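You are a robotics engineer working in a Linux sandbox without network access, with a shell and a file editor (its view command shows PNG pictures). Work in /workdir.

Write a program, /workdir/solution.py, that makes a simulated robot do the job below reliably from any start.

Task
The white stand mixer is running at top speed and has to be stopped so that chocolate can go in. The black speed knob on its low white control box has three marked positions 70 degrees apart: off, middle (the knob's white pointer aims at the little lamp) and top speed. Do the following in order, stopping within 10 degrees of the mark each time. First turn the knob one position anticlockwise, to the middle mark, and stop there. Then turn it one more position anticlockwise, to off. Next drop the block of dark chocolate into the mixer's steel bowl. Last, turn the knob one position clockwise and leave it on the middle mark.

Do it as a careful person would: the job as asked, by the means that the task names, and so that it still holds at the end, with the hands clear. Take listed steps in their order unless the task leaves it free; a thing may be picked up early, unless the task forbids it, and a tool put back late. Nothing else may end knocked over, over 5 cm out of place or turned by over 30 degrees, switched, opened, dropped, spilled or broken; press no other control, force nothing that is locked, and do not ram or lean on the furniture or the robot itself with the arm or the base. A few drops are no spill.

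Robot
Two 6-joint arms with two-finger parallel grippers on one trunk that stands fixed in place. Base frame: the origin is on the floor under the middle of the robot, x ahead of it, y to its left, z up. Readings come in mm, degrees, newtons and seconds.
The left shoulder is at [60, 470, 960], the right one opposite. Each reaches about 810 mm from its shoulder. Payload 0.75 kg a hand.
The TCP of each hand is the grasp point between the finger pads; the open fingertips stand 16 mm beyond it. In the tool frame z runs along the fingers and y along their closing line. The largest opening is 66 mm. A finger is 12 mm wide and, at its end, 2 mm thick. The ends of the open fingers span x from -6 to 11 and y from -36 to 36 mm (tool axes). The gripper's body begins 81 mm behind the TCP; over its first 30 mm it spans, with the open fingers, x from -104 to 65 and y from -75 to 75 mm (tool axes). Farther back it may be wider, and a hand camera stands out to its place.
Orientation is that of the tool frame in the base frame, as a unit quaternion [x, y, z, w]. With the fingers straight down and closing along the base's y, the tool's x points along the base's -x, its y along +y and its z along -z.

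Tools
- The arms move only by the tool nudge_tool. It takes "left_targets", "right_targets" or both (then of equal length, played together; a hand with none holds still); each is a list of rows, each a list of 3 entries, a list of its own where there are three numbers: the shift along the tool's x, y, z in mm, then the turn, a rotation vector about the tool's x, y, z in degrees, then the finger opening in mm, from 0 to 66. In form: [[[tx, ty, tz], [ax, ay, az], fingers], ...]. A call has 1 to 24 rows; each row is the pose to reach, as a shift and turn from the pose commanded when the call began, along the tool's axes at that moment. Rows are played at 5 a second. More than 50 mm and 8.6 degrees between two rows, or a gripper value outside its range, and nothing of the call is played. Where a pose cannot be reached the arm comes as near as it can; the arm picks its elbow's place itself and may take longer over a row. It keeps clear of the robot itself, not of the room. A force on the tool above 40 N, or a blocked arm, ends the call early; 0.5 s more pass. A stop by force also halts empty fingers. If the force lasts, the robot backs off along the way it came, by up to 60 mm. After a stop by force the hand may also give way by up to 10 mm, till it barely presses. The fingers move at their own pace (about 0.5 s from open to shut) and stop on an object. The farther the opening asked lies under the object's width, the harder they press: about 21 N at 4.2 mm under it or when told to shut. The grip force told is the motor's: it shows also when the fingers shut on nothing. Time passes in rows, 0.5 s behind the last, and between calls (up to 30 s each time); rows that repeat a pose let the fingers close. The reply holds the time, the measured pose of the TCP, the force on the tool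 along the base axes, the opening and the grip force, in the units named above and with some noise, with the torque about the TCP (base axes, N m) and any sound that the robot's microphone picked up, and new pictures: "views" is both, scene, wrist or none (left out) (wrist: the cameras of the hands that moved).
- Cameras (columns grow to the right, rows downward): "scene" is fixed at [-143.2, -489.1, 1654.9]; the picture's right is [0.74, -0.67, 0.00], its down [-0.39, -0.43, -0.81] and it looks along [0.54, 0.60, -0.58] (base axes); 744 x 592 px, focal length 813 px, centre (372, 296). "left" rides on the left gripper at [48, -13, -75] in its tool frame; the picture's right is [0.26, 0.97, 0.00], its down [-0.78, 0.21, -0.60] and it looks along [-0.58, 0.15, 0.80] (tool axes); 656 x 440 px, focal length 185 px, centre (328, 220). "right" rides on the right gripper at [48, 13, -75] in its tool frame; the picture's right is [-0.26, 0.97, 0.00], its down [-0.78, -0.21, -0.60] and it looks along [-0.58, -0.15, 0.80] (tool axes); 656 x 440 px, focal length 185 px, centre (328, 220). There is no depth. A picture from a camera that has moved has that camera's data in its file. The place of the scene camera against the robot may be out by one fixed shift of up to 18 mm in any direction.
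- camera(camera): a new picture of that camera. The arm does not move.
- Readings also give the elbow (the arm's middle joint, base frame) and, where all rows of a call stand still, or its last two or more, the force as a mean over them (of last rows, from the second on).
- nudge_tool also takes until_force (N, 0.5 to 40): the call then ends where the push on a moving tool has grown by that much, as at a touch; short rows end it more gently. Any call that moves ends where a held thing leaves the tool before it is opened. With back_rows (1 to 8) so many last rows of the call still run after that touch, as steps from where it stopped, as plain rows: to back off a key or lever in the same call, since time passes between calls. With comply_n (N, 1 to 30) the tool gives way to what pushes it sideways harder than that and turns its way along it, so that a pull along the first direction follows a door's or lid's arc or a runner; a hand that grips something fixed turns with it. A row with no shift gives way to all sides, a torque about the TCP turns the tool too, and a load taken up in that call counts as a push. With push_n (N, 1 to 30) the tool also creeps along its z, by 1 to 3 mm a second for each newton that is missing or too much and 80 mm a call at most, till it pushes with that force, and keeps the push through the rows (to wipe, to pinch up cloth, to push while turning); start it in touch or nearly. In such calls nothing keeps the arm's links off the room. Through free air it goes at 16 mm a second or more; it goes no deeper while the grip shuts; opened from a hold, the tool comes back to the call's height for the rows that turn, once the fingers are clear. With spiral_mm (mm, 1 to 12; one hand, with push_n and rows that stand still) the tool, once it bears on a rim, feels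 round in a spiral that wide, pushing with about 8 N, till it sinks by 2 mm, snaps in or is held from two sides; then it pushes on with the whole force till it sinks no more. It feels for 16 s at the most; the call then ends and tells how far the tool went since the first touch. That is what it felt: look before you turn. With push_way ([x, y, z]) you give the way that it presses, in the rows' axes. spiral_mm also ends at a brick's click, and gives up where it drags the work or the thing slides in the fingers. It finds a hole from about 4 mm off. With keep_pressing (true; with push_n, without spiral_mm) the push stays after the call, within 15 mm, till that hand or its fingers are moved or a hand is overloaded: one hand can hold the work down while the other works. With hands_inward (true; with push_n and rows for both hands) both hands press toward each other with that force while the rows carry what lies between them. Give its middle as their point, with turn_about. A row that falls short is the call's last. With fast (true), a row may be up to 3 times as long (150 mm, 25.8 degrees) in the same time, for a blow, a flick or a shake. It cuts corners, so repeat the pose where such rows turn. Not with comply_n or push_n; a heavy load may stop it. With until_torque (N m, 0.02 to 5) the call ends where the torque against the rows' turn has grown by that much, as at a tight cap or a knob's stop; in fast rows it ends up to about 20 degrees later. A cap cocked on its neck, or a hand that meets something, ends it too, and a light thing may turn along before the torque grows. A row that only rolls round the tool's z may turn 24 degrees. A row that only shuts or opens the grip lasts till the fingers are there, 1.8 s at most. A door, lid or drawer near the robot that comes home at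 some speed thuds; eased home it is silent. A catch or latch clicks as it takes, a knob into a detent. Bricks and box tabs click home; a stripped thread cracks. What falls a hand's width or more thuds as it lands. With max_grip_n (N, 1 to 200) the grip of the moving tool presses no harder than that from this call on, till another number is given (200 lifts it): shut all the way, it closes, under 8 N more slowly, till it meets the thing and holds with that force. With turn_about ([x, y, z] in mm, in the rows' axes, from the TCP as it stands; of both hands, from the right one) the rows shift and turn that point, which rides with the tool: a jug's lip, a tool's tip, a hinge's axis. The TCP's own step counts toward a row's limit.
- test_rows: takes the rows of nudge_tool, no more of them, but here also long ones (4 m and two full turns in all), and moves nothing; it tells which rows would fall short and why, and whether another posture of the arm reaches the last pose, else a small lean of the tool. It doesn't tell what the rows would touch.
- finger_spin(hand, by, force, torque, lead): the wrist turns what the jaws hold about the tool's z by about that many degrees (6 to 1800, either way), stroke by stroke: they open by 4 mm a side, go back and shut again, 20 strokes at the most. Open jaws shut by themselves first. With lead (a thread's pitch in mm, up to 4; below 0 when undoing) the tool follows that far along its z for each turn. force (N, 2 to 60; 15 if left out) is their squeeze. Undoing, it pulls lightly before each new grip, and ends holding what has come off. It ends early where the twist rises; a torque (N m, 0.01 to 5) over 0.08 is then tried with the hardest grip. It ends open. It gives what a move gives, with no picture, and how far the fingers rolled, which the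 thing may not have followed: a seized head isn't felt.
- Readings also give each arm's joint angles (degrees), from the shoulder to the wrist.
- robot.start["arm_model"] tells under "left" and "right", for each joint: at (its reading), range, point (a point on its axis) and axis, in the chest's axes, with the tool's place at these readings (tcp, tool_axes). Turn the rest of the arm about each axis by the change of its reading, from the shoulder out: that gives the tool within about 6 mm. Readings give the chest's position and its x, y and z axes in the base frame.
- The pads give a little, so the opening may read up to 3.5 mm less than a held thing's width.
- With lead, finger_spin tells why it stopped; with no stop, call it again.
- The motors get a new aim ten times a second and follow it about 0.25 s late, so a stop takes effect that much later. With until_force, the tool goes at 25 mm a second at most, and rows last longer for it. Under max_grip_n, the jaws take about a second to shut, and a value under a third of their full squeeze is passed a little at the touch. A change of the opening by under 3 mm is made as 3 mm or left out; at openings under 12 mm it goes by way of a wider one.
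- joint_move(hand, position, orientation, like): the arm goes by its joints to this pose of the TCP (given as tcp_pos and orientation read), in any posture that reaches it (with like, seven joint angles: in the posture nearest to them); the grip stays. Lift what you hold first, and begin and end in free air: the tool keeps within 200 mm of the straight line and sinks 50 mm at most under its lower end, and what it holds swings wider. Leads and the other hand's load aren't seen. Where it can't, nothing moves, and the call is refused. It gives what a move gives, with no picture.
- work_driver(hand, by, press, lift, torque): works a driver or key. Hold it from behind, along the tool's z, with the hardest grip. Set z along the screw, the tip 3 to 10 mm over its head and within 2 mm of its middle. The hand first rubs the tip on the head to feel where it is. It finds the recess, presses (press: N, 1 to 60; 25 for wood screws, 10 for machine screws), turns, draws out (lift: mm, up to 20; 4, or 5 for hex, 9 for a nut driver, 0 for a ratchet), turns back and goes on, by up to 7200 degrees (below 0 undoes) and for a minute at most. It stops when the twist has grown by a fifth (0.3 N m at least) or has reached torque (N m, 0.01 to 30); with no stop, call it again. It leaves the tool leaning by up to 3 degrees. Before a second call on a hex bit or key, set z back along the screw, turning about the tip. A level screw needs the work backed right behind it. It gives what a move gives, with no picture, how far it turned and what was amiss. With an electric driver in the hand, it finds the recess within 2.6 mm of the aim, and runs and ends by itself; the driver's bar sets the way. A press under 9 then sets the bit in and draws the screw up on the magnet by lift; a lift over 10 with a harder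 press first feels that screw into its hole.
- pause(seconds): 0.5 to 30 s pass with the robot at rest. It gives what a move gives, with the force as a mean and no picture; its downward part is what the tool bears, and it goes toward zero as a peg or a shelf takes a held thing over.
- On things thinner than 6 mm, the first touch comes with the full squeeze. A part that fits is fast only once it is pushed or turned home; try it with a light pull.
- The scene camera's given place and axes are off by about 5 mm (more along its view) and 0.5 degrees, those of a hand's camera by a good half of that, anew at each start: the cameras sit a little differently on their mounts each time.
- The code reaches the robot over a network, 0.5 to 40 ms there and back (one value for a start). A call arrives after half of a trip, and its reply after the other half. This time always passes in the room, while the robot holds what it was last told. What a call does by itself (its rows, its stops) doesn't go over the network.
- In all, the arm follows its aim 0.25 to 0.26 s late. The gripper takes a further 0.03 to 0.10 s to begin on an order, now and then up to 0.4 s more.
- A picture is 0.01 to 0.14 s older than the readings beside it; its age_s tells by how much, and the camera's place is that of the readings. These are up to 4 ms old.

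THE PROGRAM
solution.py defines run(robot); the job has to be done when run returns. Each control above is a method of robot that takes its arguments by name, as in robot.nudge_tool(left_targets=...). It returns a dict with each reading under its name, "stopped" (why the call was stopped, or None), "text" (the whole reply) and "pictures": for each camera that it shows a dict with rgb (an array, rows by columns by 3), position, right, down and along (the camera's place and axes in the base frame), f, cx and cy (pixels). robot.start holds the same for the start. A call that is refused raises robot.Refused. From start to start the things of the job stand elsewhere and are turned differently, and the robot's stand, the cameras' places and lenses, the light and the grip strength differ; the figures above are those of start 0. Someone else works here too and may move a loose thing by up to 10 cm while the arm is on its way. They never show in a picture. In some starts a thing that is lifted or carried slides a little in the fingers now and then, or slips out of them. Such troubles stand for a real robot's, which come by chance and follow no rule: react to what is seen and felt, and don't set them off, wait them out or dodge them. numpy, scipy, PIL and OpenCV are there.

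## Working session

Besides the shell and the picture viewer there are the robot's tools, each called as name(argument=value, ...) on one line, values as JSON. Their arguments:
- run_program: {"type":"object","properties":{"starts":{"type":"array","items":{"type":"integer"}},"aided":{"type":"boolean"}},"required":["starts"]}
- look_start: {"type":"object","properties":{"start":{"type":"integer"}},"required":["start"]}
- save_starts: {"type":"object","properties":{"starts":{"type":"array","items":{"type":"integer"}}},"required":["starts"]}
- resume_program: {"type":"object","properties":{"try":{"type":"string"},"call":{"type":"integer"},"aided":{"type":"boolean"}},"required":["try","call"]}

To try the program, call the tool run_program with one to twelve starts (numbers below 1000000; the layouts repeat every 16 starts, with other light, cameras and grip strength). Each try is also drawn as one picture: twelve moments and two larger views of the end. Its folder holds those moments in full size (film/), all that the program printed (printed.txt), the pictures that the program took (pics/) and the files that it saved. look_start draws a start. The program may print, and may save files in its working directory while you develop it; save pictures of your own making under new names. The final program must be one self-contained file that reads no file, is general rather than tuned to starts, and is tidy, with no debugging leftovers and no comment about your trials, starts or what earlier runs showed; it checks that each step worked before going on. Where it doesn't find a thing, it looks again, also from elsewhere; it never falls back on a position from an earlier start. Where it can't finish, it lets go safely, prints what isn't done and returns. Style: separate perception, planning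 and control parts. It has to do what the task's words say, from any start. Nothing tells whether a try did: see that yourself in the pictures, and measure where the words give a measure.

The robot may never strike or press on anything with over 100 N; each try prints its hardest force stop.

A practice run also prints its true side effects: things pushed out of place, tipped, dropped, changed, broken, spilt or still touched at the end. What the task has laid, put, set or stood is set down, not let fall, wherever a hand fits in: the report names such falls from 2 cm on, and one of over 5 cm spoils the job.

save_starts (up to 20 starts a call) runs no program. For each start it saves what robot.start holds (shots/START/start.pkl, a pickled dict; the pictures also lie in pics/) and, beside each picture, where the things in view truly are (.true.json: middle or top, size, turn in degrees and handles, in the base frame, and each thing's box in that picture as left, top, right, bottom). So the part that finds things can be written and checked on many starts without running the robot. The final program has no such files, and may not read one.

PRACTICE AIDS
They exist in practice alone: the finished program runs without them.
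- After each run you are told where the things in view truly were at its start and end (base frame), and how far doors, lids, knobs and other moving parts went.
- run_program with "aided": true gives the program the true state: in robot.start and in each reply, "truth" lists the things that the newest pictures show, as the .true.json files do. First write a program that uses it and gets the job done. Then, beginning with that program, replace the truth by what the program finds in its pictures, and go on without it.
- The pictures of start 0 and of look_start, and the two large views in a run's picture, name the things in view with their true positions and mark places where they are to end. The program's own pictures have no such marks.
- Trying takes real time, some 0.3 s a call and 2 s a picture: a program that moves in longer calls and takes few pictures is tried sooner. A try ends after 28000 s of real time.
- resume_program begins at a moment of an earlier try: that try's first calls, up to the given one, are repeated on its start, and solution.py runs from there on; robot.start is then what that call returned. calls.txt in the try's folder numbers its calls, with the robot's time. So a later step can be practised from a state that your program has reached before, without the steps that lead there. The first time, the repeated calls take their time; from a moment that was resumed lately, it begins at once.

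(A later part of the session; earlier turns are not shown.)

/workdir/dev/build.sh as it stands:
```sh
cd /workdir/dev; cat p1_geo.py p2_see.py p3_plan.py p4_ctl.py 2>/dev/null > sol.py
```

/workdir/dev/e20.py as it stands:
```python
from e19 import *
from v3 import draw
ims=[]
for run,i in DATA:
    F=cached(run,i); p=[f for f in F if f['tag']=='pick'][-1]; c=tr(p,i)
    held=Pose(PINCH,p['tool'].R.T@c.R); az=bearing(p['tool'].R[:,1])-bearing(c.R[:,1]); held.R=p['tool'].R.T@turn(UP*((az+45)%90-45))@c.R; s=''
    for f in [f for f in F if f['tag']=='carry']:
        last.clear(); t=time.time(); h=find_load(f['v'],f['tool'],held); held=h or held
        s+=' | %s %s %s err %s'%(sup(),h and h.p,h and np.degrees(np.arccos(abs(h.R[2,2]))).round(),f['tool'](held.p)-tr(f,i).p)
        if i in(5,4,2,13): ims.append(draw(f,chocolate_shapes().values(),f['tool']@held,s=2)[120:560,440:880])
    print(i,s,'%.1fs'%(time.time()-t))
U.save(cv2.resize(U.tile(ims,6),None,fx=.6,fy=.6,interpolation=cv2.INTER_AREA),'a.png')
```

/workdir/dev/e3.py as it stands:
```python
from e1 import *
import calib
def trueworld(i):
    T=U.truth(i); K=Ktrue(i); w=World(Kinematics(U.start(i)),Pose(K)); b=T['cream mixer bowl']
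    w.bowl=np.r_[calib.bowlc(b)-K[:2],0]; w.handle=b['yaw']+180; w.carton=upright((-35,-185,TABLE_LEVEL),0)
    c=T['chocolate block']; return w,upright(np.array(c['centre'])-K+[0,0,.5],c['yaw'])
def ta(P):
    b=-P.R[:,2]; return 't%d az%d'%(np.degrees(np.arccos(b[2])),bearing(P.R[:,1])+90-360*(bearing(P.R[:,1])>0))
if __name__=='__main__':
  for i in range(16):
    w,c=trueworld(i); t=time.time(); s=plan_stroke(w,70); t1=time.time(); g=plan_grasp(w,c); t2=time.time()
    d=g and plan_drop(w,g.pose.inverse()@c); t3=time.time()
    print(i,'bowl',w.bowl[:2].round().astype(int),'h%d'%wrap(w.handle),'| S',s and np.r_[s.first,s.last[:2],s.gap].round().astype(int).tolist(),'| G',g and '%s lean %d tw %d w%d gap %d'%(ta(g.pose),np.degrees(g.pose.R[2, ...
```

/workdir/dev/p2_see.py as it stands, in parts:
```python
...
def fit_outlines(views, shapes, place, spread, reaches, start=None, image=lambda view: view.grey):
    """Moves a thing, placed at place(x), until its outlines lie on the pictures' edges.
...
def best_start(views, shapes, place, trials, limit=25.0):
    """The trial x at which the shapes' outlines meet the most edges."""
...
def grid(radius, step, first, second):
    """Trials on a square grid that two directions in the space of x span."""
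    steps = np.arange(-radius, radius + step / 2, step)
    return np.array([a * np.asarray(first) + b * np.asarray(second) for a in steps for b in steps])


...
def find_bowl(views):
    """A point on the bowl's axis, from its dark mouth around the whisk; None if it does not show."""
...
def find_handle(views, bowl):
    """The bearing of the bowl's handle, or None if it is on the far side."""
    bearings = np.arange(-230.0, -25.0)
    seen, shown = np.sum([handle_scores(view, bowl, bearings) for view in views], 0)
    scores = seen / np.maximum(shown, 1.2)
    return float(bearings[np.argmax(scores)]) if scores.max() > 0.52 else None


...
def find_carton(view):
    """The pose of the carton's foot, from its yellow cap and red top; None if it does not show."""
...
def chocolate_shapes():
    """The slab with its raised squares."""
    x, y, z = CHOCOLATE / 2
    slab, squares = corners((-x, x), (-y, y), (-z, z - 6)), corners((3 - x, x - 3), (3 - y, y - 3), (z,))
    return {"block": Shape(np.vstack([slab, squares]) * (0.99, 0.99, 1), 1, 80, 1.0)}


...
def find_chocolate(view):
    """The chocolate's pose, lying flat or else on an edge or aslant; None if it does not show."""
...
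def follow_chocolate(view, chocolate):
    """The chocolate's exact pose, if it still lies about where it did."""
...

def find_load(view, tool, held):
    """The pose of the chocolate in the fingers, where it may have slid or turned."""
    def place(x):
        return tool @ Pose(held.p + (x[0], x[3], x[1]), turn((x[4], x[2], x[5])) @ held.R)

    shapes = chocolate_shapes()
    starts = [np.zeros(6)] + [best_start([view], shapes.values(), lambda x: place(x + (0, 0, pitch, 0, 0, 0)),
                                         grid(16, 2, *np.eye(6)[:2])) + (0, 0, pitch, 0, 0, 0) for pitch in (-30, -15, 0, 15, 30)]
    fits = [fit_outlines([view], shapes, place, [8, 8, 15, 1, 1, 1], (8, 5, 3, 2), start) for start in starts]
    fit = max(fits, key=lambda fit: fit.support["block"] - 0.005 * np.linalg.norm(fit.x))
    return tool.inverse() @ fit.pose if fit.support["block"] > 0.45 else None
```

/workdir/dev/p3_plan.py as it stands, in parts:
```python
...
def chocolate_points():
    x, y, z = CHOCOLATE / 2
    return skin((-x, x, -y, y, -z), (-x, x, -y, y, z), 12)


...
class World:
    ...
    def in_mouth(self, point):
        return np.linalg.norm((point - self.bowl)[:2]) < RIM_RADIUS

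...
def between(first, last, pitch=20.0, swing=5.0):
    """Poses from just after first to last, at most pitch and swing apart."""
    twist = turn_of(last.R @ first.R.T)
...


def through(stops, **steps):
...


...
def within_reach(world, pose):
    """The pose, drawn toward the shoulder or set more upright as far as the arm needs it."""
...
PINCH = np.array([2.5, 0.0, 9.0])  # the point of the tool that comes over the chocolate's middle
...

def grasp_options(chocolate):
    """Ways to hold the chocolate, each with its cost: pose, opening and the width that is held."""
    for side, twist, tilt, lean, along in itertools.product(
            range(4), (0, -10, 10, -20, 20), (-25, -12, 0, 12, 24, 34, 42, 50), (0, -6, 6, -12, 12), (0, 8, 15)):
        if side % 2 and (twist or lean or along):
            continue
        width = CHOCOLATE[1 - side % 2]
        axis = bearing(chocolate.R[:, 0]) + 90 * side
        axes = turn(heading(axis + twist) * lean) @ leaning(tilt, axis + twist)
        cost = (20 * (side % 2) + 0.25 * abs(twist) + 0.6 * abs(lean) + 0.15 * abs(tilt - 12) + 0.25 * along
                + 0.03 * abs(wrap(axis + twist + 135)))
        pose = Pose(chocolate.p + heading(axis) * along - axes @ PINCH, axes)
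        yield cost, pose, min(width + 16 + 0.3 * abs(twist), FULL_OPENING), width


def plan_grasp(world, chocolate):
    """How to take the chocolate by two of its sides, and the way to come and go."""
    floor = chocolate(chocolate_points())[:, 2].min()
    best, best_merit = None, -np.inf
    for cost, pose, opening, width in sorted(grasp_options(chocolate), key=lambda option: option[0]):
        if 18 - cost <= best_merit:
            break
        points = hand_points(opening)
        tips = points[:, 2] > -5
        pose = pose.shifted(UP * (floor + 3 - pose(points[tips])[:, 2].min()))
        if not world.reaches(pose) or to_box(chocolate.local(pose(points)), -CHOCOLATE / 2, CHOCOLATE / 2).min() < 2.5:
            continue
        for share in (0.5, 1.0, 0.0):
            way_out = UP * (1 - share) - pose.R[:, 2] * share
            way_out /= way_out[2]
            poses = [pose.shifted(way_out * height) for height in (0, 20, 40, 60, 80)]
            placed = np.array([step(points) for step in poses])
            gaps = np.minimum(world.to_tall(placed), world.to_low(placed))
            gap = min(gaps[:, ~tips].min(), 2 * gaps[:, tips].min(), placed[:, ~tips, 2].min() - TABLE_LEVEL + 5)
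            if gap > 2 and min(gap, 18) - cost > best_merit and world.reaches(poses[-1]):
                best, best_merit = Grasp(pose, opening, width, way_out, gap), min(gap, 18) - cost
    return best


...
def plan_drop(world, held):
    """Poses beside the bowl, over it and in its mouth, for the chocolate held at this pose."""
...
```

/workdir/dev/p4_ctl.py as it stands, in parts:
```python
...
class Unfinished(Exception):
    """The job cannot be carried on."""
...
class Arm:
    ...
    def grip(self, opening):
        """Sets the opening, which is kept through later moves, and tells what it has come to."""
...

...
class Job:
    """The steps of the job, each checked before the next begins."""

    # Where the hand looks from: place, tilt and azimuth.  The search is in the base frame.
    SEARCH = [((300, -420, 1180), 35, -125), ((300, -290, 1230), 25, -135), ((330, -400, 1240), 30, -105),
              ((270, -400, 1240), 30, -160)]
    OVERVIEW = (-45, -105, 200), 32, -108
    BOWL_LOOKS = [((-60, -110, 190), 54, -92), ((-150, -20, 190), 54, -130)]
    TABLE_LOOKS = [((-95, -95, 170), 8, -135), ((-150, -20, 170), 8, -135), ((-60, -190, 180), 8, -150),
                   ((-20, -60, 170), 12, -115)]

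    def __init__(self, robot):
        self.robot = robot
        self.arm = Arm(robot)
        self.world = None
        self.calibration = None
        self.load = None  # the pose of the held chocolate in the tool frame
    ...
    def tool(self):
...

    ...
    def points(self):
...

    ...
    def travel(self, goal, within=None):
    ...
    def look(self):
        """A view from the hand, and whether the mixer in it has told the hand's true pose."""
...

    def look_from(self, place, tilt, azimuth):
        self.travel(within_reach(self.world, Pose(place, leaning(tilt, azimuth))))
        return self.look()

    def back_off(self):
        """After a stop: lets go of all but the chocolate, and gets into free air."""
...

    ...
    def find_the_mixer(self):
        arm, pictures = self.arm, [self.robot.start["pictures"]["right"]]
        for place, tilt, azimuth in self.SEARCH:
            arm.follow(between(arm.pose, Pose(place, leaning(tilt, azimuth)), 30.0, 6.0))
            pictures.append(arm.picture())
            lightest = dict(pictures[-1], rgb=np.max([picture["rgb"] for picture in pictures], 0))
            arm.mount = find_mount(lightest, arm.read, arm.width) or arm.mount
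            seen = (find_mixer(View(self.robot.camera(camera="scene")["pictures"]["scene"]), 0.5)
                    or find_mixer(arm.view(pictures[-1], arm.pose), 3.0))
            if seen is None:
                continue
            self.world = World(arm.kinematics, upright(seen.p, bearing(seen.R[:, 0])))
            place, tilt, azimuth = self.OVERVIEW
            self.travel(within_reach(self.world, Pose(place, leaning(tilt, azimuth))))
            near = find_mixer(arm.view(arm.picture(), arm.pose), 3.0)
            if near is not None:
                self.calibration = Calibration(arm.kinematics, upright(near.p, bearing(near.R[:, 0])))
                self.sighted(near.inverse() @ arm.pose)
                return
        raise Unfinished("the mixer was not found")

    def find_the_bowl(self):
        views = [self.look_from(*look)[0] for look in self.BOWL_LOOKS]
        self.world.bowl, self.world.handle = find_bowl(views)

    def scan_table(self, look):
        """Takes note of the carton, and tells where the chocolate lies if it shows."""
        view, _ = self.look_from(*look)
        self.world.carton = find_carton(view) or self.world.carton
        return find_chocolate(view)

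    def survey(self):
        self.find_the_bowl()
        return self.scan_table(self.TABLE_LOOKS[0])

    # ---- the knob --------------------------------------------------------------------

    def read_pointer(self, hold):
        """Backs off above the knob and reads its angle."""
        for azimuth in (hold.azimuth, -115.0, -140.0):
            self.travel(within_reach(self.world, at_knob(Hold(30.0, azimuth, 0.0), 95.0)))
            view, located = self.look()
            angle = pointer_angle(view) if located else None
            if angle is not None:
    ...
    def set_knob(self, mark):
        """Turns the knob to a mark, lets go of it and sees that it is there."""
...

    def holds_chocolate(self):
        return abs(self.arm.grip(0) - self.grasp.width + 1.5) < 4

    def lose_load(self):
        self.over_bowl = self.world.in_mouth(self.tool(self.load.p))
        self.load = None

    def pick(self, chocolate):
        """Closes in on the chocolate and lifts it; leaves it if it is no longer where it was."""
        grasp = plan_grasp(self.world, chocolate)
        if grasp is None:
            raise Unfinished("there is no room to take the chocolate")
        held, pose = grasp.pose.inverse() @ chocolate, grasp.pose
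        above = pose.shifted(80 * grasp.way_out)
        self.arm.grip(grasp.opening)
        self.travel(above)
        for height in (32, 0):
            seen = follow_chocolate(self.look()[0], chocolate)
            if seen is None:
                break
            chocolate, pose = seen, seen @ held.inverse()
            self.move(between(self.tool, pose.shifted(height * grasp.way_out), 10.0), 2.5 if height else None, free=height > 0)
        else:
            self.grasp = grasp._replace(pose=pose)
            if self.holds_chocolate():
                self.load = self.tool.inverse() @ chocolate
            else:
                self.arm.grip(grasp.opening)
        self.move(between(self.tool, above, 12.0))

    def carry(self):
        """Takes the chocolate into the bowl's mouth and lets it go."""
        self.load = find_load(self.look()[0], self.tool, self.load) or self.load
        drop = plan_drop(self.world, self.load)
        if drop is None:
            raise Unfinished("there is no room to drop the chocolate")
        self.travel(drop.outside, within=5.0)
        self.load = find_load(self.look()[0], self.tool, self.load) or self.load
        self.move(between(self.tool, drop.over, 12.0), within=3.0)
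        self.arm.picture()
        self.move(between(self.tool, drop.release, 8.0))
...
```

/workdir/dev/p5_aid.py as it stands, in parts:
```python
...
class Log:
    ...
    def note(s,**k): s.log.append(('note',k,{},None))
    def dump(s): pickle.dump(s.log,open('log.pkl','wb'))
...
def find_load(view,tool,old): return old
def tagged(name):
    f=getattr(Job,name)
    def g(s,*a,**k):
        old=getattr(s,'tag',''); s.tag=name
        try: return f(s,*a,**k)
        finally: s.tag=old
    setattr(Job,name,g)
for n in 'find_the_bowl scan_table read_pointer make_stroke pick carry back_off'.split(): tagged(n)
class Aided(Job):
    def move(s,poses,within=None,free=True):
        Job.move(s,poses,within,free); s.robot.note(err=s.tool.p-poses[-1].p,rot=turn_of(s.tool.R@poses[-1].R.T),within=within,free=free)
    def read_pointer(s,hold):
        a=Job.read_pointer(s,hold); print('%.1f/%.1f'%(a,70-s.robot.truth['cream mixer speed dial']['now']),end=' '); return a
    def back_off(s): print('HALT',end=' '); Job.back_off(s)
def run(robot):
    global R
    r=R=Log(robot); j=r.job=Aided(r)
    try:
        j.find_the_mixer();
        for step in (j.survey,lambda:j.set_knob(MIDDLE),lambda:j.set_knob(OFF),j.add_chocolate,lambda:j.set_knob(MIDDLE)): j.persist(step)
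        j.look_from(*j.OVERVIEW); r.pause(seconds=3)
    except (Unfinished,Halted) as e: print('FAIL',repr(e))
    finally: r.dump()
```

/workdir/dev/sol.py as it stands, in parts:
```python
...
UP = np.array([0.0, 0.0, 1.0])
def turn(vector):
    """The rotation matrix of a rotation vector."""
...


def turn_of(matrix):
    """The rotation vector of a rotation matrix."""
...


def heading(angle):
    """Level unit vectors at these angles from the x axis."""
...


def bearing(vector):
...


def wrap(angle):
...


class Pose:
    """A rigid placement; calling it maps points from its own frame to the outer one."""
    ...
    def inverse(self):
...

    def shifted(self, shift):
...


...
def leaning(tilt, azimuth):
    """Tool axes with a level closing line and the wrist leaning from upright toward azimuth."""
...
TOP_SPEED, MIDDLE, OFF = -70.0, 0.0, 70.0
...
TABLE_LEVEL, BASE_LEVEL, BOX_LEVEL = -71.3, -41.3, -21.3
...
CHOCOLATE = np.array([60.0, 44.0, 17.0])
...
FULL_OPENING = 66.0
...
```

```bash
cd /workdir/dev; python3 - <<'E'
p2=open('p2_see.py').read()
a=p2.index("def find_load")
p2=p2[:a]+'''def find_load(view, tool, held):
    """The pose of the chocolate in the fingers, where it may have slid or turned."""
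    def place(x):
        return tool @ Pose(held.p + x[:3], turn(x[3:]) @ held.R)

    shapes, starts = chocolate_shapes(), [np.zeros(6)]
    for pitch in (-30, -15, 0, 15, 30):
        turned = np.eye(6)[4] * pitch
        slides = grid(16, 2, *np.eye(6)[[0, 2]])
        starts.append(turned + best_start([view], shapes.values(), lambda x: place(turned + x), slides))
    fits = [fit_outlines([view], shapes, place, [8, 2, 8, 6, 15, 6], (10, 6, 4, 3, 2), start) for start in starts]
    fit = max(fits, key=lambda fit: fit.support["block"] - 0.005 * np.linalg.norm(fit.x))
    return tool.inverse() @ fit.pose if fit.support["block"] > 0.5 else None
'''
open('p2_see.py','w').write(p2)

p3=open('p3_plan.py').read()
a=p3.index("def grasp_options"); b=p3.index("def plan_grasp")
p3=p3[:a]+'''def grasp_options(chocolate):
    """Ways to hold the chocolate, each with its cost: pose, opening and the width that is held."""
    for (axis, extra), side in itertools.product(((1, 0), (2, 0), (0, 20)), (1, -1)):
        closing = side * chocolate.R[:, axis]
        slope, azimuth = np.degrees(np.arcsin(closing[2])), bearing(closing) + 90
        if abs(slope) > 40:
            continue
        skews = itertools.product((0, -10, 10, -20, 20), (0, -6, 6, -12, 12), (0, 8, 15)) if axis else [(0, 0, 0)]
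        for (twist, lean, along), tilt in itertools.product(skews, (-25, -12, 0, 12, 24, 34, 42, 50)):
            axes = turn(heading(azimuth + twist) * (lean - slope)) @ leaning(tilt, azimuth + twist)
            cost = (extra + 0.25 * abs(twist) + 0.6 * abs(lean) + 0.15 * abs(tilt - 12) + 0.25 * along
                    + 0.03 * abs(wrap(azimuth + twist + 135)))
            pose = Pose(chocolate.p + heading(azimuth) * along - axes @ PINCH, axes)
            yield cost, pose, min(CHOCOLATE[axis] + 16 + 0.3 * abs(twist), FULL_OPENING), CHOCOLATE[axis]


'''+p3[b:]
p3=p3.replace('''    floor = chocolate(chocolate_points())[:, 2].min()
''','''    heights = chocolate(chocolate_points())[:, 2]
    depth = max(heights.min() + 2.5, chocolate.p[2] - 9)  # of the fingertips
''').replace("pose.shifted(UP * (floor + 3 - pose(points[tips])[:, 2].min()))","pose.shifted(UP * (depth - pose(points[tips])[:, 2].min()))")
p3=p3.replace('''    heights = chocolate(chocolate_points())[:, 2]
    depth = max(heights.min() + 2.5,''','''    depth = max(chocolate(chocolate_points())[:, 2].min() + 2.5,''')
open('p3_plan.py','w').write(p3)

s=open('p4_ctl.py').read()
s=s.replace('''    BOWL_LOOKS = [((-60, -110, 190), 54, -92), ((-150, -20, 190), 54, -130)]
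''','''    BOWL_LOOKS = [[((-60, -110, 190), 54, -92), ((-150, -20, 190), 54, -130)],
                  [((-20, -120, 230), 45, -80), ((-120, -70, 230), 45, -115)]]
''')
a=s.index("    def find_the_bowl"); b=s.index("    # ---- the knob ---")
s=s[:a]+'''    def find_the_bowl(self):
        for looks in self.BOWL_LOOKS:
            views = [self.look_from(*look)[0] for look in looks]
            bowl = find_bowl(views)
            if bowl is not None:
                self.world.bowl, self.world.handle = bowl, find_handle(views, bowl)
                return
        raise Unfinished("the bowl was not found")

    def scan_table(self, look):
        """Takes note of the carton, and tells where the chocolate lies if it shows."""
        view, _ = self.look_from(*look)
        self.world.carton = find_carton(view) or self.world.carton
        return find_chocolate(view)

    def survey(self):
        """Looks at what stands around the knob, and tells where the chocolate lies if it shows."""
        self.find_the_bowl()
        return self.scan_table(self.TABLE_LOOKS[0])

'''+s[b:]
a=s.index("    def holds_chocolate")
s=s[:a]+'''    def holds_chocolate(self):
        return -5.5 < self.arm.grip(0) - self.grasp.width < 3.0

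    def lose_load(self):
        self.over_bowl = self.world.in_mouth(self.tool(self.load.p))
        self.load = None

    def load_has_slid(self):
        """Looks at how the chocolate sits in the fingers."""
        before = self.load(chocolate_points())
        self.load = find_load(self.look()[0], self.tool, self.load) or self.load
        return np.linalg.norm(self.load(chocolate_points()) - before, axis=1).max() > 4

    def pick(self, chocolate):
        """Closes in on the chocolate and lifts it; leaves it if it is no longer where it was."""
        grasp = plan_grasp(self.world, chocolate)
        if grasp is None:
            raise Unfinished("there is no room to take the chocolate")
        held, above = grasp.pose.inverse() @ chocolate, grasp.pose.shifted(80 * grasp.way_out)
        self.arm.grip(grasp.opening)
        self.travel(above)
        for height in (30, 0):
            chocolate = follow_chocolate(self.look()[0], chocolate)
            if chocolate is None:
                break
            self.grasp = grasp._replace(pose=chocolate @ held.inverse())
            way = between(self.tool, self.grasp.pose.shifted(height * grasp.way_out), 8.0)
            self.move(way, within=2.5 if height else None, free=height > 0)
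        if chocolate is not None and self.holds_chocolate():
            self.load = self.tool.inverse() @ chocolate
        else:
            self.arm.grip(grasp.opening)
        self.move(between(self.tool, above, 12.0))

    def carry(self):
        """Takes the chocolate into the bowl's mouth and lets it go."""
        self.load_has_slid()
        for _ in range(3):
            drop = plan_drop(self.world, self.load)
            if drop is None:
                raise Unfinished("there is no room to drop the chocolate")
            self.travel(drop.outside, within=4.0)
            if not self.load_has_slid():
                break
        self.move(between(self.tool, drop.over, 12.0), within=3.0)
        self.move(between(self.tool, drop.release, 8.0))
        self.lose_load()
        self.arm.grip(min(self.grasp.width + 14, FULL_OPENING))
        self.move(through([self.tool, drop.over, drop.outside], pitch=12.0))
        self.arm.grip(FULL_OPENING)

    def add_chocolate(self):
        """Goes on until the chocolate was let go over the bowl's mouth and lies nowhere else."""
        for _ in range(8):
            if self.load is None:
                chocolate = self.survey()
                if chocolate is None and self.over_bowl:
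                    return
                chocolate = chocolate or next(filter(None, map(self.scan_table, self.TABLE_LOOKS[1:])), None)
                if chocolate is None:
                    raise Unfinished("the chocolate was not found")
                self.pick(chocolate)
            if self.load is not None:
                self.carry()
        raise Unfinished("the chocolate does not stay in the fingers")

    # ---- the whole job ---------------------------------------------------------------

    def persist(self, step):
        """Carries out a step; after a stop it backs off and begins the step anew."""
        for attempt in range(6):
            try:
                if attempt and self.world:
                    self.back_off()
                return step()
            except Halted as halt:
                reason = halt
        raise Unfinished(f"the arm is stopped again and again ({reason})")

    def withdraw(self):
        """Puts the chocolate back if it is still held, and takes the hand out of the way."""
        if self.world is None:
            return
        if self.load is not None:
            above = self.grasp.pose.shifted(80 * self.grasp.way_out)
            self.travel(above)
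            self.move(between(self.tool, self.grasp.pose, 8.0), free=False)
            self.load = None
            self.arm.grip(self.grasp.opening)
            self.move(between(self.tool, above, 12.0))
        self.go_to(*self.OVERVIEW)


def run(robot):
    job = Job(robot)
    steps = [("find the mixer", job.find_the_mixer),
             ("find the bowl", job.survey),
             ("turn the knob to the middle mark", lambda: job.set_knob(MIDDLE)),
             ("turn the knob to off", lambda: job.set_knob(OFF)),
             ("drop the chocolate into the bowl", job.add_chocolate),
             ("turn the knob back to the middle mark", lambda: job.set_knob(MIDDLE))]
    for plan in (steps, [("take the hand away", job.withdraw)]):
        for number, (_, step) in enumerate(plan):
            try:
                job.persist(step)
            except (Unfinished, robot.Refused) as trouble:
                print(f"Not done: {'; '.join(name for name, _ in plan[number:])}.  Reason: {trouble}.")
                break
'''
s=s.replace('''    def look_from(self, place, tilt, azimuth):
        self.travel(within_reach(self.world, Pose(place, leaning(tilt, azimuth))))
        return self.look()
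''','''    def go_to(self, place, tilt, azimuth):
        self.travel(within_reach(self.world, Pose(place, leaning(tilt, azimuth))))

    def look_from(self, place, tilt, azimuth):
        self.go_to(place, tilt, azimuth)
        return self.look()
''').replace('''            place, tilt, azimuth = self.OVERVIEW
            self.travel(within_reach(self.world, Pose(place, leaning(tilt, azimuth))))
''','''            self.go_to(*self.OVERVIEW)
''')
open('p4_ctl.py','w').write(s)

s=open('p5_aid.py').read()
a=s.index("R=None")
open('p5_log.py','w').write(s[:a]+'''def tagged(name):
    f=getattr(Job,name)
    def g(s,*a,**k):
        old=getattr(s,'tag',''); s.tag=name; s.robot.job=s
        try:
            r=f(s,*a,**k)
            if name=='read_pointer': print('%.0f'%r,end=' ')
            if name=='back_off': print('HALT',end=' ')
            if name=='pick': print('pick' if s.load else 'nopick',end=' ')
            if name=='find_the_bowl': s.robot.note(bowl=s.world.bowl,handle=s.world.handle)
            return r
        finally: s.tag=old
    setattr(Job,name,g)
for n in 'find_the_mixer find_the_bowl scan_table read_pointer make_stroke pick carry back_off'.split(): tagged(n)
_move=Job.move
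def move(s,poses,within=None,free=True):
    _move(s,poses,within,free); s.robot.note(err=s.tool.p-poses[-1].p,rot=turn_of(s.tool.R@poses[-1].R.T),within=within,free=free)
Job.move=move
_run=run
def run(robot):
    r=Log(robot)
    try: _run(r)
    finally: r.dump()
''')
E
sh build.sh; python3 e20.py | cut -c1-230; python3 -c "
from e3 import *
for i in range(16):
    w,c=trueworld(i); t=time.time(); g=plan_grasp(w,c); print(i,'%s lean %d tw %d off %d w%d gap %d'%(ta(g.pose),np.degrees(g.pose.R[2,1]),(bearing(g.pose.R[:,1])-bearing(c.R[:,1])+45)%90-45,np.linalg.norm((g.pose(PINCH)-c.p)[:2]),g.width,g.gap),'%.1f'%(time.time()-t),end=' | ')
w,c=trueworld(0)
for R in (turn((25,0,0)),turn((0,30,0)),turn((90,0,0)),turn((0,90,0))):
    P=Pose(c.p,c.R@R); P=P.shifted(UP*(TABLE_LEVEL-P(chocolate_points())[:,2].min())); g=plan_grasp(w,P); print(); print(g and (ta(g.pose),g.width,g.gap,(g.pose.inverse()@P).p,np.abs((g.pose.inverse()@P).R[1]).max()),end='')
"
```

```text
14  | s0.71 [ 2.5 -0.5 16.5] 32.0 err [ 3.2 -1.6 -2.6] | s0.71 [ 2.4 -0.5 16.6] 32.0 err [ 2.5 -0.5  0.4] | s0.65 [ 2.4 -0.3 16.7] 32.0 err [ 1.7 -0.1  1.3] 0.1s
11  | s0.65 [ 2.6 -0.5  9.9] 15.0 err [-1.2 -0.4 -1.3] | s0.66 [ 2.1 -0.6 11.5] 13.0 err [ 1.4  2.1 -0.3] | s0.68 [ 2.2 -0.5 11.2] 14.0 err [ 2.9  1.9 -0.8] 0.1s
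5  | s0.72 [ 2.8 -0.3 12.7] 48.0 err [ 1.4 -0.7 -0.3] | s0.70 [ 2.9 -0.3 12.7] 48.0 err [ 0.6  2.6 -0.2] | s0.72 [ 2.9 -0.3 12.8] 48.0 err [ 1.1  2.1 -0.9] 0.1s
8  | s0.66 [ 1.7 -0.4 13.7] 17.0 err [-0.7  0.6 -1.1] | s0.66 [ 1.8 -0.4 13.7] 17.0 err [ 2.2  1.1 -0.2] | s0.65 [ 1.6 -0.5 13.9] 17.0 err [3.2 1.1 0.1] 0.1s
1  | s0.74 [ 4.  -0.4 13.4] 41.0 err [ 1.5  1.2 -1.4] | s0.71 [ 4.1 -0.4 13.4] 41.0 err [ 1.6  1.  -1.2] | s0.64 [ 3.9 -0.6 13.8] 41.0 err [2.5 1.4 1. ] 0.1s
2  | s0.69 [ 1.3 -0.5 10.9] 11.0 err [ 0.1  0.9 -1.1] | s0.64 [ 9.6 -1.9 18.2] 12.0 err [ 4.5 -2.1  1.2] | s0.44 None None err [ 4.9 -2.3  1.6] 0.1s
4  | s0.70 [-2.5  0.2 12.1] 12.0 err [-1.6  1.7 -2.7] | s0.64 [-2.3 -1.2 10.6] 12.0 err [-0.8 -1.6  0.3] | s0.60 [-2.5 -0.1 12. ] 11.0 err [0.7 1.5 1.1] 0.1s
7  | s0.69 [ 2.  -0.4 14. ] 10.0 err [ 1.6  1.1 -2.3] | s0.66 [ 2.1 -0.5 14. ] 10.0 err [0.5 0.5 0.9] | s0.66 [ 2.2 -0.8 13.6] 13.0 err [-0.1 -0.3  1.1] 0.1s
13  | s0.80 [-6.4 -0.9 22.8] 18.0 err [ 3.1 -2.8 -2. ] | s0.81 [-6.5 -1.1 23.4] 18.0 err [ 1.4 -0.7 -0.7] | s0.79 [-6.5 -1.  23.4] 17.0 err [ 2.6 -0.4 -0.6] 0.1s
15  | s0.66 [ 3.1 -0.6 18.4] 9.0 err [-0.1  2.  -2.5] | s0.70 [ 3.1 -0.8 18.8] 8.0 err [1.3 1.4 0. ] | s0.71 [ 3.1 -0.8 19.3] 8.0 err [ 1.6  3.1 -1.3] 0.1s
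0 t11 az-89 lean 0 tw 0 off 0 w44 gap 17 0.1 | 1 t34 az-155 lean 0 tw 0 off 7 w44 gap 19 0.3 | 2 t11 az-84 lean 0 tw 0 off 0 w44 gap 25 0.1 | 3 t11 az-190 lean 0 tw 0 off 0 w44 gap 28 0.2 | 4 t11 az-86 lean 0 tw -20 off 0 w44 gap 9 4.1 | 5 t50 az-183 lean 0 tw -20 off 15 w44 gap 9 6.2 | 6 t11 az-63 lean 0 tw 0 off 0 w44 gap 20 0.1 | 7 t16 az68 lean 11 tw 20 off 0 w44 gap 24 4.4 | 8 t11 az-69 lean 0 tw -9 off 0 w44 gap 18 0.1 | 9 t11 az-174 lean 0 tw -19 off 15 w44 gap 17 1.3 | 10 t11 az-69 lean 0 tw 0 off 0 w44 gap 28 0.1 | 11 t11 az-140 lean 0 tw 0 off 0 w44 gap 28 0.1 | 12 t13 az-85 lean -5 tw 0 off 0 w44 gap 19 0.2 | 13 t16 az-238 lean 11 tw 0 off 15 w44 gap 9 10.3 | 14 t34 az-189 lean 0 tw 0 off 0 w44 gap 23 0.2 | 15 t12 az-62 lean -11 tw 0 off 0 w44 gap 17 2.4 | 
('t27 az-89', np.float64(44.0), np.float64(28.225360385336607), array([ 4.7,  4.9, 19.3]), np.float64(1.0000000000000002))
('t11 az-89', np.float64(44.0), np.float64(20.004256926184883), array([2.3, 0. , 7.9]), np.float64(1.0))
('t11 az-89', np.float64(17.0), np.float64(29.823345412586605), array([2.3, 0. , 7.9]), np.float64(1.0))
('t11 az-179', np.float64(17.0), np.float64(46.99475152377405), array([ 2.3, -0. ,  7.9]), np.float64(1.0))/workdir/dev/sol.py:865: RuntimeWarning: invalid value encountered in arcsin
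  slope, azimuth = np.degrees(np.arcsin(closing[2])), bearing(closing) + 90
```

```bash
cd /workdir/dev; python3 - <<'E'
p3=open('p3_plan.py').read()
p3=p3.replace("np.degrees(np.arcsin(closing[2])), bearing","bearing((np.hypot(*closing[:2]), closing[2])), bearing")
p3=p3.replace('''    depth = max(chocolate(chocolate_points())[:, 2].min() + 2.5, chocolate.p[2] - 9)  # of the fingertips
''','''    floor = chocolate(chocolate_points())[:, 2].min()
''').replace("pose.shifted(UP * (depth - pose(points[tips])[:, 2].min()))","pose.shifted(UP * max(floor + 2.5 - pose(points[tips])[:, 2].min(), 0))")
open('p3_plan.py','w').write(p3)
E
sh build.sh; grep -n "floor" p3_plan.py; cat sol.py p5_log.py > ../solution.py; python3 -c "
import sys; sys.path.insert(0,'..'); import solution; print('ok')"
```

```text
248:    floor = chocolate(chocolate_points())[:, 2].min()
255:        pose = pose.shifted(UP * max(floor + 2.5 - pose(points[tips])[:, 2].min(), 0))
ok
```

run_program(starts=[19,22,25,28,21])

```text
start 19: the program ran to its end; ended at 99 s after 61 calls; force stops 0; side effects: none; picture: runs/009_start19/film.png
truly, at the start (base frame, mm): cream mixer speed dial middle [520.0, -75.0, 928.0], turned to 140.0 degrees (shut 0.0, open 140.0); chocolate block middle [415.0, -152.0, 868.0], turned 170.0 degrees; cream mixer bowl middle [485.0, 95.0, 958.0], turned -73.0 degrees; lid middle [485.0, -260.0, 991.0], turned -90.0 degrees; single cream carton middle [485.0, -260.0, 926.0], turned -90.0 degrees
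truly, at the end (base frame, mm): cream mixer speed dial middle [520.0, -75.0, 928.0], turned to 3.3 degrees (shut 0.0, open 140.0); chocolate block middle [500.0, -157.0, 868.0], turned 170.0 degrees; cream mixer bowl middle [485.0, 95.0, 958.0], turned -73.0 degrees; lid middle [485.0, -260.0, 991.0], turned -90.0 degrees; single cream carton middle [485.0, -260.0, 926.0], turned -90.0 degrees; cream mixer head middle [601.0, 80.0, 1169.0], turned to -0.0 degrees (shut 0.0, open 58.0); cream mixer whisk middle [515.0, 80.0, 962.0], turned to 71041.8 degrees (shut 0.0, open 360.0); cream dish middle [725.0, -240.0, 891.0], turned -90.0 degrees
truly, parts that move: cream mixer speed dial turns from 0 (shut) to 140 (open) degrees: 140 at the start, 3.3 to 140 on the way, 3.3 at the end; cream mixer head turns from 0 (shut) to 58 (open) degrees: -0 at the start, -0 to -0 on the way, -0 at the end; cream mixer whisk turns from 0 (shut) to 360 (open) degrees: 21281 at the start, 21281 to 71041.8 on the way, 71041.8 at the end
-70 1 1 67 nopick Not done: drop the chocolate into the bowl; turn the knob back to the middle mark.  Reason: there is no room to take the chocolate.

start 22: the program ran to its end; ended at 135 s after 87 calls; force stops 0; side effects: none; picture: runs/009_start22/film.png
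truly, at the start (base frame, mm): cream mixer speed dial middle [520.0, -125.0, 928.0], turned to 140.0 degrees (shut 0.0, open 140.0); chocolate block middle [388.0, -230.0, 868.0], turned -63.0 degrees; cream mixer bowl middle [523.0, 35.0, 958.0], turned -37.0 degrees; lid middle [485.0, -310.0, 991.0], turned -90.0 degrees; single cream carton middle [485.0, -310.0, 926.0], turned -90.0 degrees; cream mixer head middle [601.0, 30.0, 1169.0], turned to -0.0 degrees (shut 0.0, open 58.0); cream mixer whisk middle [515.0, 30.0, 962.0], turned to 10271.8 degrees (shut 0.0, open 360.0)
truly, at the end (base frame, mm): cream mixer speed dial middle [520.0, -125.0, 928.0], turned to 72.1 degrees (shut 0.0, open 140.0); chocolate block middle [564.0, 2.0, 902.0], turned 25.0 degrees; cream mixer bowl middle [524.0, 34.0, 958.0], turned -37.0 degrees; lid middle [485.0, -310.0, 991.0], turned -90.0 degrees; single cream carton middle [485.0, -310.0, 926.0], turned -90.0 degrees; cream mixer head middle [601.0, 30.0, 1169.0], turned to -0.0 degrees (shut 0.0, open 58.0); cream mixer whisk middle [515.0, 30.0, 962.0], turned to 75007.4 degrees (shut 0.0, open 360.0); cream dish middle [725.0, -290.0, 891.0], turned -90.0 degrees
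truly, parts that move: cream mixer speed dial turns from 0 (shut) to 140 (open) degrees: 140 at the start, 0.8 to 140 on the way, 72.1 at the end; cream mixer head turns from 0 (shut) to 58 (open) degrees: -0 at the start, -0 to -0 on the way, -0 at the end; cream mixer whisk turns from 0 (shut) to 360 (open) degrees: 10271.8 at the start, 10271.8 to 75007.4 on the way, 75007.4 at the end
-71 0 -1 69 pick 70 -2

start 25: the program ran to its end; ended at 151 s after 99 calls; force stops 0; side effects: none; picture: runs/009_start25/film.png
truly, at the start (base frame, mm): cream mixer speed dial middle [470.0, -125.0, 928.0], turned to 140.0 degrees (shut 0.0, open 140.0); chocolate block middle [388.0, -232.0, 868.0], turned -154.0 degrees; cream mixer bowl middle [481.0, 44.0, 958.0], turned -103.0 degrees; lid middle [435.0, -310.0, 991.0], turned -90.0 degrees; cream mixer head middle [551.0, 30.0, 1169.0], turned to -0.0 degrees (shut 0.0, open 58.0); cream mixer whisk middle [465.0, 30.0, 962.0], turned to 10328.4 degrees (shut 0.0, open 360.0); single cream carton middle [435.0, -310.0, 926.0], turned -90.0 degrees
truly, at the end (base frame, mm): cream mixer speed dial middle [470.0, -125.0, 928.0], turned to 71.7 degrees (shut 0.0, open 140.0); chocolate block middle [503.0, 18.0, 902.0], turned 139.0 degrees; cream mixer bowl middle [481.0, 44.0, 958.0], turned -103.0 degrees; single cream carton middle [435.0, -310.0, 926.0], turned -90.0 degrees; cream mixer head middle [551.0, 30.0, 1169.0], turned to -0.0 degrees (shut 0.0, open 58.0); cream mixer whisk middle [465.0, 30.0, 962.0], turned to 74974.1 degrees (shut 0.0, open 360.0); cream dish middle [675.0, -290.0, 891.0], turned -90.0 degrees
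truly, parts that move: cream mixer speed dial turns from 0 (shut) to 140 (open) degrees: 140 at the start, 2.4 to 140 on the way, 71.7 at the end; cream mixer head turns from 0 (shut) to 58 (open) degrees: -0 at the start, -0 to -0 on the way, -0 at the end; cream mixer whisk turns from 0 (shut) to 360 (open) degrees: 10328.4 at the start, 10328.4 to 74974.1 on the way, 74974.1 at the end
-70 0 -0 68 nopick pick 69 -3

start 28: the program ran to its end; ended at 174 s after 120 calls; force stops 0; side effects: none; picture: runs/009_start28/film.png
truly, at the start (base frame, mm): cream mixer speed dial middle [570.0, -125.0, 928.0], turned to 140.0 degrees (shut 0.0, open 140.0); chocolate block middle [463.0, -178.0, 868.0], turned 95.0 degrees; cream mixer bowl middle [566.0, 20.0, 958.0], turned 55.0 degrees; lid middle [535.0, -310.0, 991.0], turned -90.0 degrees; single cream carton middle [535.0, -310.0, 926.0], turned -90.0 degrees; cream mixer whisk middle [565.0, 30.0, 962.0], turned to 10328.4 degrees (shut 0.0, open 360.0); cream mixer head middle [651.0, 30.0, 1169.0], turned to -0.0 degrees (shut 0.0, open 58.0)
truly, at the end (base frame, mm): cream mixer speed dial middle [570.0, -125.0, 928.0], turned to 71.5 degrees (shut 0.0, open 140.0); cream mixer bowl middle [566.0, 20.0, 958.0], turned 55.0 degrees; lid middle [535.0, -310.0, 991.0], turned -90.0 degrees; single cream carton middle [535.0, -310.0, 926.0], turned -90.0 degrees; cream mixer head middle [651.0, 30.0, 1169.0], turned to -0.0 degrees (shut 0.0, open 58.0); cream mixer whisk middle [565.0, 30.0, 962.0], turned to 116779.1 degrees (shut 0.0, open 360.0); cream dish middle [775.0, -290.0, 891.0], turned -90.0 degrees
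truly, parts that move: cream mixer speed dial turns from 0 (shut) to 140 (open) degrees: 140 at the start, 1.6 to 140 on the way, 71.5 at the end; cream mixer whisk turns from 0 (shut) to 360 (open) degrees: 10328.4 at the start, 10328.4 to 116779 on the way, 116779 at the end; cream mixer head turns from 0 (shut) to 58 (open) degrees: -0 at the start, -0 to -0 on the way, -0 at the end
-69 -37 -1 -1 31 68 pick 69 31 -2

start 21: the program ran to its end; ended at 145 s after 91 calls; force stops 0; side effects: none; picture: runs/009_start21/film.png
truly, at the start (base frame, mm): cream mixer speed dial middle [520.0, -25.0, 928.0], turned to 140.0 degrees (shut 0.0, open 140.0); chocolate block middle [468.0, -131.0, 868.0], turned 17.0 degrees; cream mixer bowl middle [506.0, 115.0, 958.0], turned 29.0 degrees; lid middle [485.0, -210.0, 991.0], turned -90.0 degrees; single cream carton middle [485.0, -210.0, 926.0], turned -90.0 degrees; cream mixer whisk middle [515.0, 130.0, 962.0], turned to 9889.7 degrees (shut 0.0, open 360.0)
truly, at the end (base frame, mm): cream mixer speed dial middle [520.0, -25.0, 928.0], turned to 69.6 degrees (shut 0.0, open 140.0); chocolate block middle [531.0, 102.0, 902.0], turned -70.0 degrees; cream mixer bowl middle [506.0, 115.0, 958.0], turned 30.0 degrees; single cream carton middle [485.0, -210.0, 926.0], turned -90.0 degrees; cream mixer head middle [601.0, 130.0, 1169.0], turned to -0.0 degrees (shut 0.0, open 58.0); cream mixer whisk middle [515.0, 130.0, 962.0], turned to 76572.5 degrees (shut 0.0, open 360.0); cream dish middle [725.0, -190.0, 891.0], turned -90.0 degrees
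truly, parts that move: cream mixer speed dial turns from 0 (shut) to 140 (open) degrees: 140 at the start, 2 to 140 on the way, 69.6 at the end; cream mixer whisk turns from 0 (shut) to 360 (open) degrees: 9889.7 at the start, 9889.7 to 76572.5 on the way, 76572.5 at the end; cream mixer head turns from 0 (shut) to 58 (open) degrees: -0 at the start, -0 to -0 on the way, -0 at the end
-70 -0 -0 68 pick 68 0
```

```bash
cd /workdir; wc -l dev/*.py; ls runs
```

```text
    59 dev/ba.py
    34 dev/base.py
    40 dev/calib.py
    58 dev/e1.py
     7 dev/e10.py
    14 dev/e11.py
    10 dev/e12.py
    16 dev/e13.py
    11 dev/e14.py
    26 dev/e15.py
    14 dev/e16.py
     8 dev/e17.py
    12 dev/e18.py
    20 dev/e19.py
    20 dev/e2.py
    12 dev/e20.py
    13 dev/e3.py
    15 dev/e4.py
    12 dev/e5.py
    11 dev/e6.py
     8 dev/e7.py
    18 dev/e8.py
     6 dev/e9.py
    82 dev/eng.py
    41 dev/fing.py
    12 dev/kin.py
    23 dev/lag.py
    28 dev/ov.py
   146 dev/p1_geo.py
   485 dev/p2_see.py
   314 dev/p3_plan.py
   379 dev/p4_ctl.py
    53 dev/p5_aid.py
    38 dev/p5_log.py
    12 dev/show.py
  1324 dev/sol.py
    20 dev/t1.py
    23 dev/t2.py
    12 dev/t3.py
    43 dev/t4.py
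    20 dev/t5.py
    31 dev/util.py
     8 dev/v1.py
    22 dev/v2.py
    16 dev/v3.py
  3576 total
002_start0
003_start0
004_start1
004_start10
004_start11
004_start12
004_start13
004_start14
004_start15
004_start2
004_start4
004_start5
004_start7
004_start8
005_start0
006_start0
007_start11
007_start14
007_start5
007_start8
008_start1
008_start13
008_start15
008_start2
008_start4
008_start7
009_start19
009_start21
009_start22
009_start25
009_start28
```

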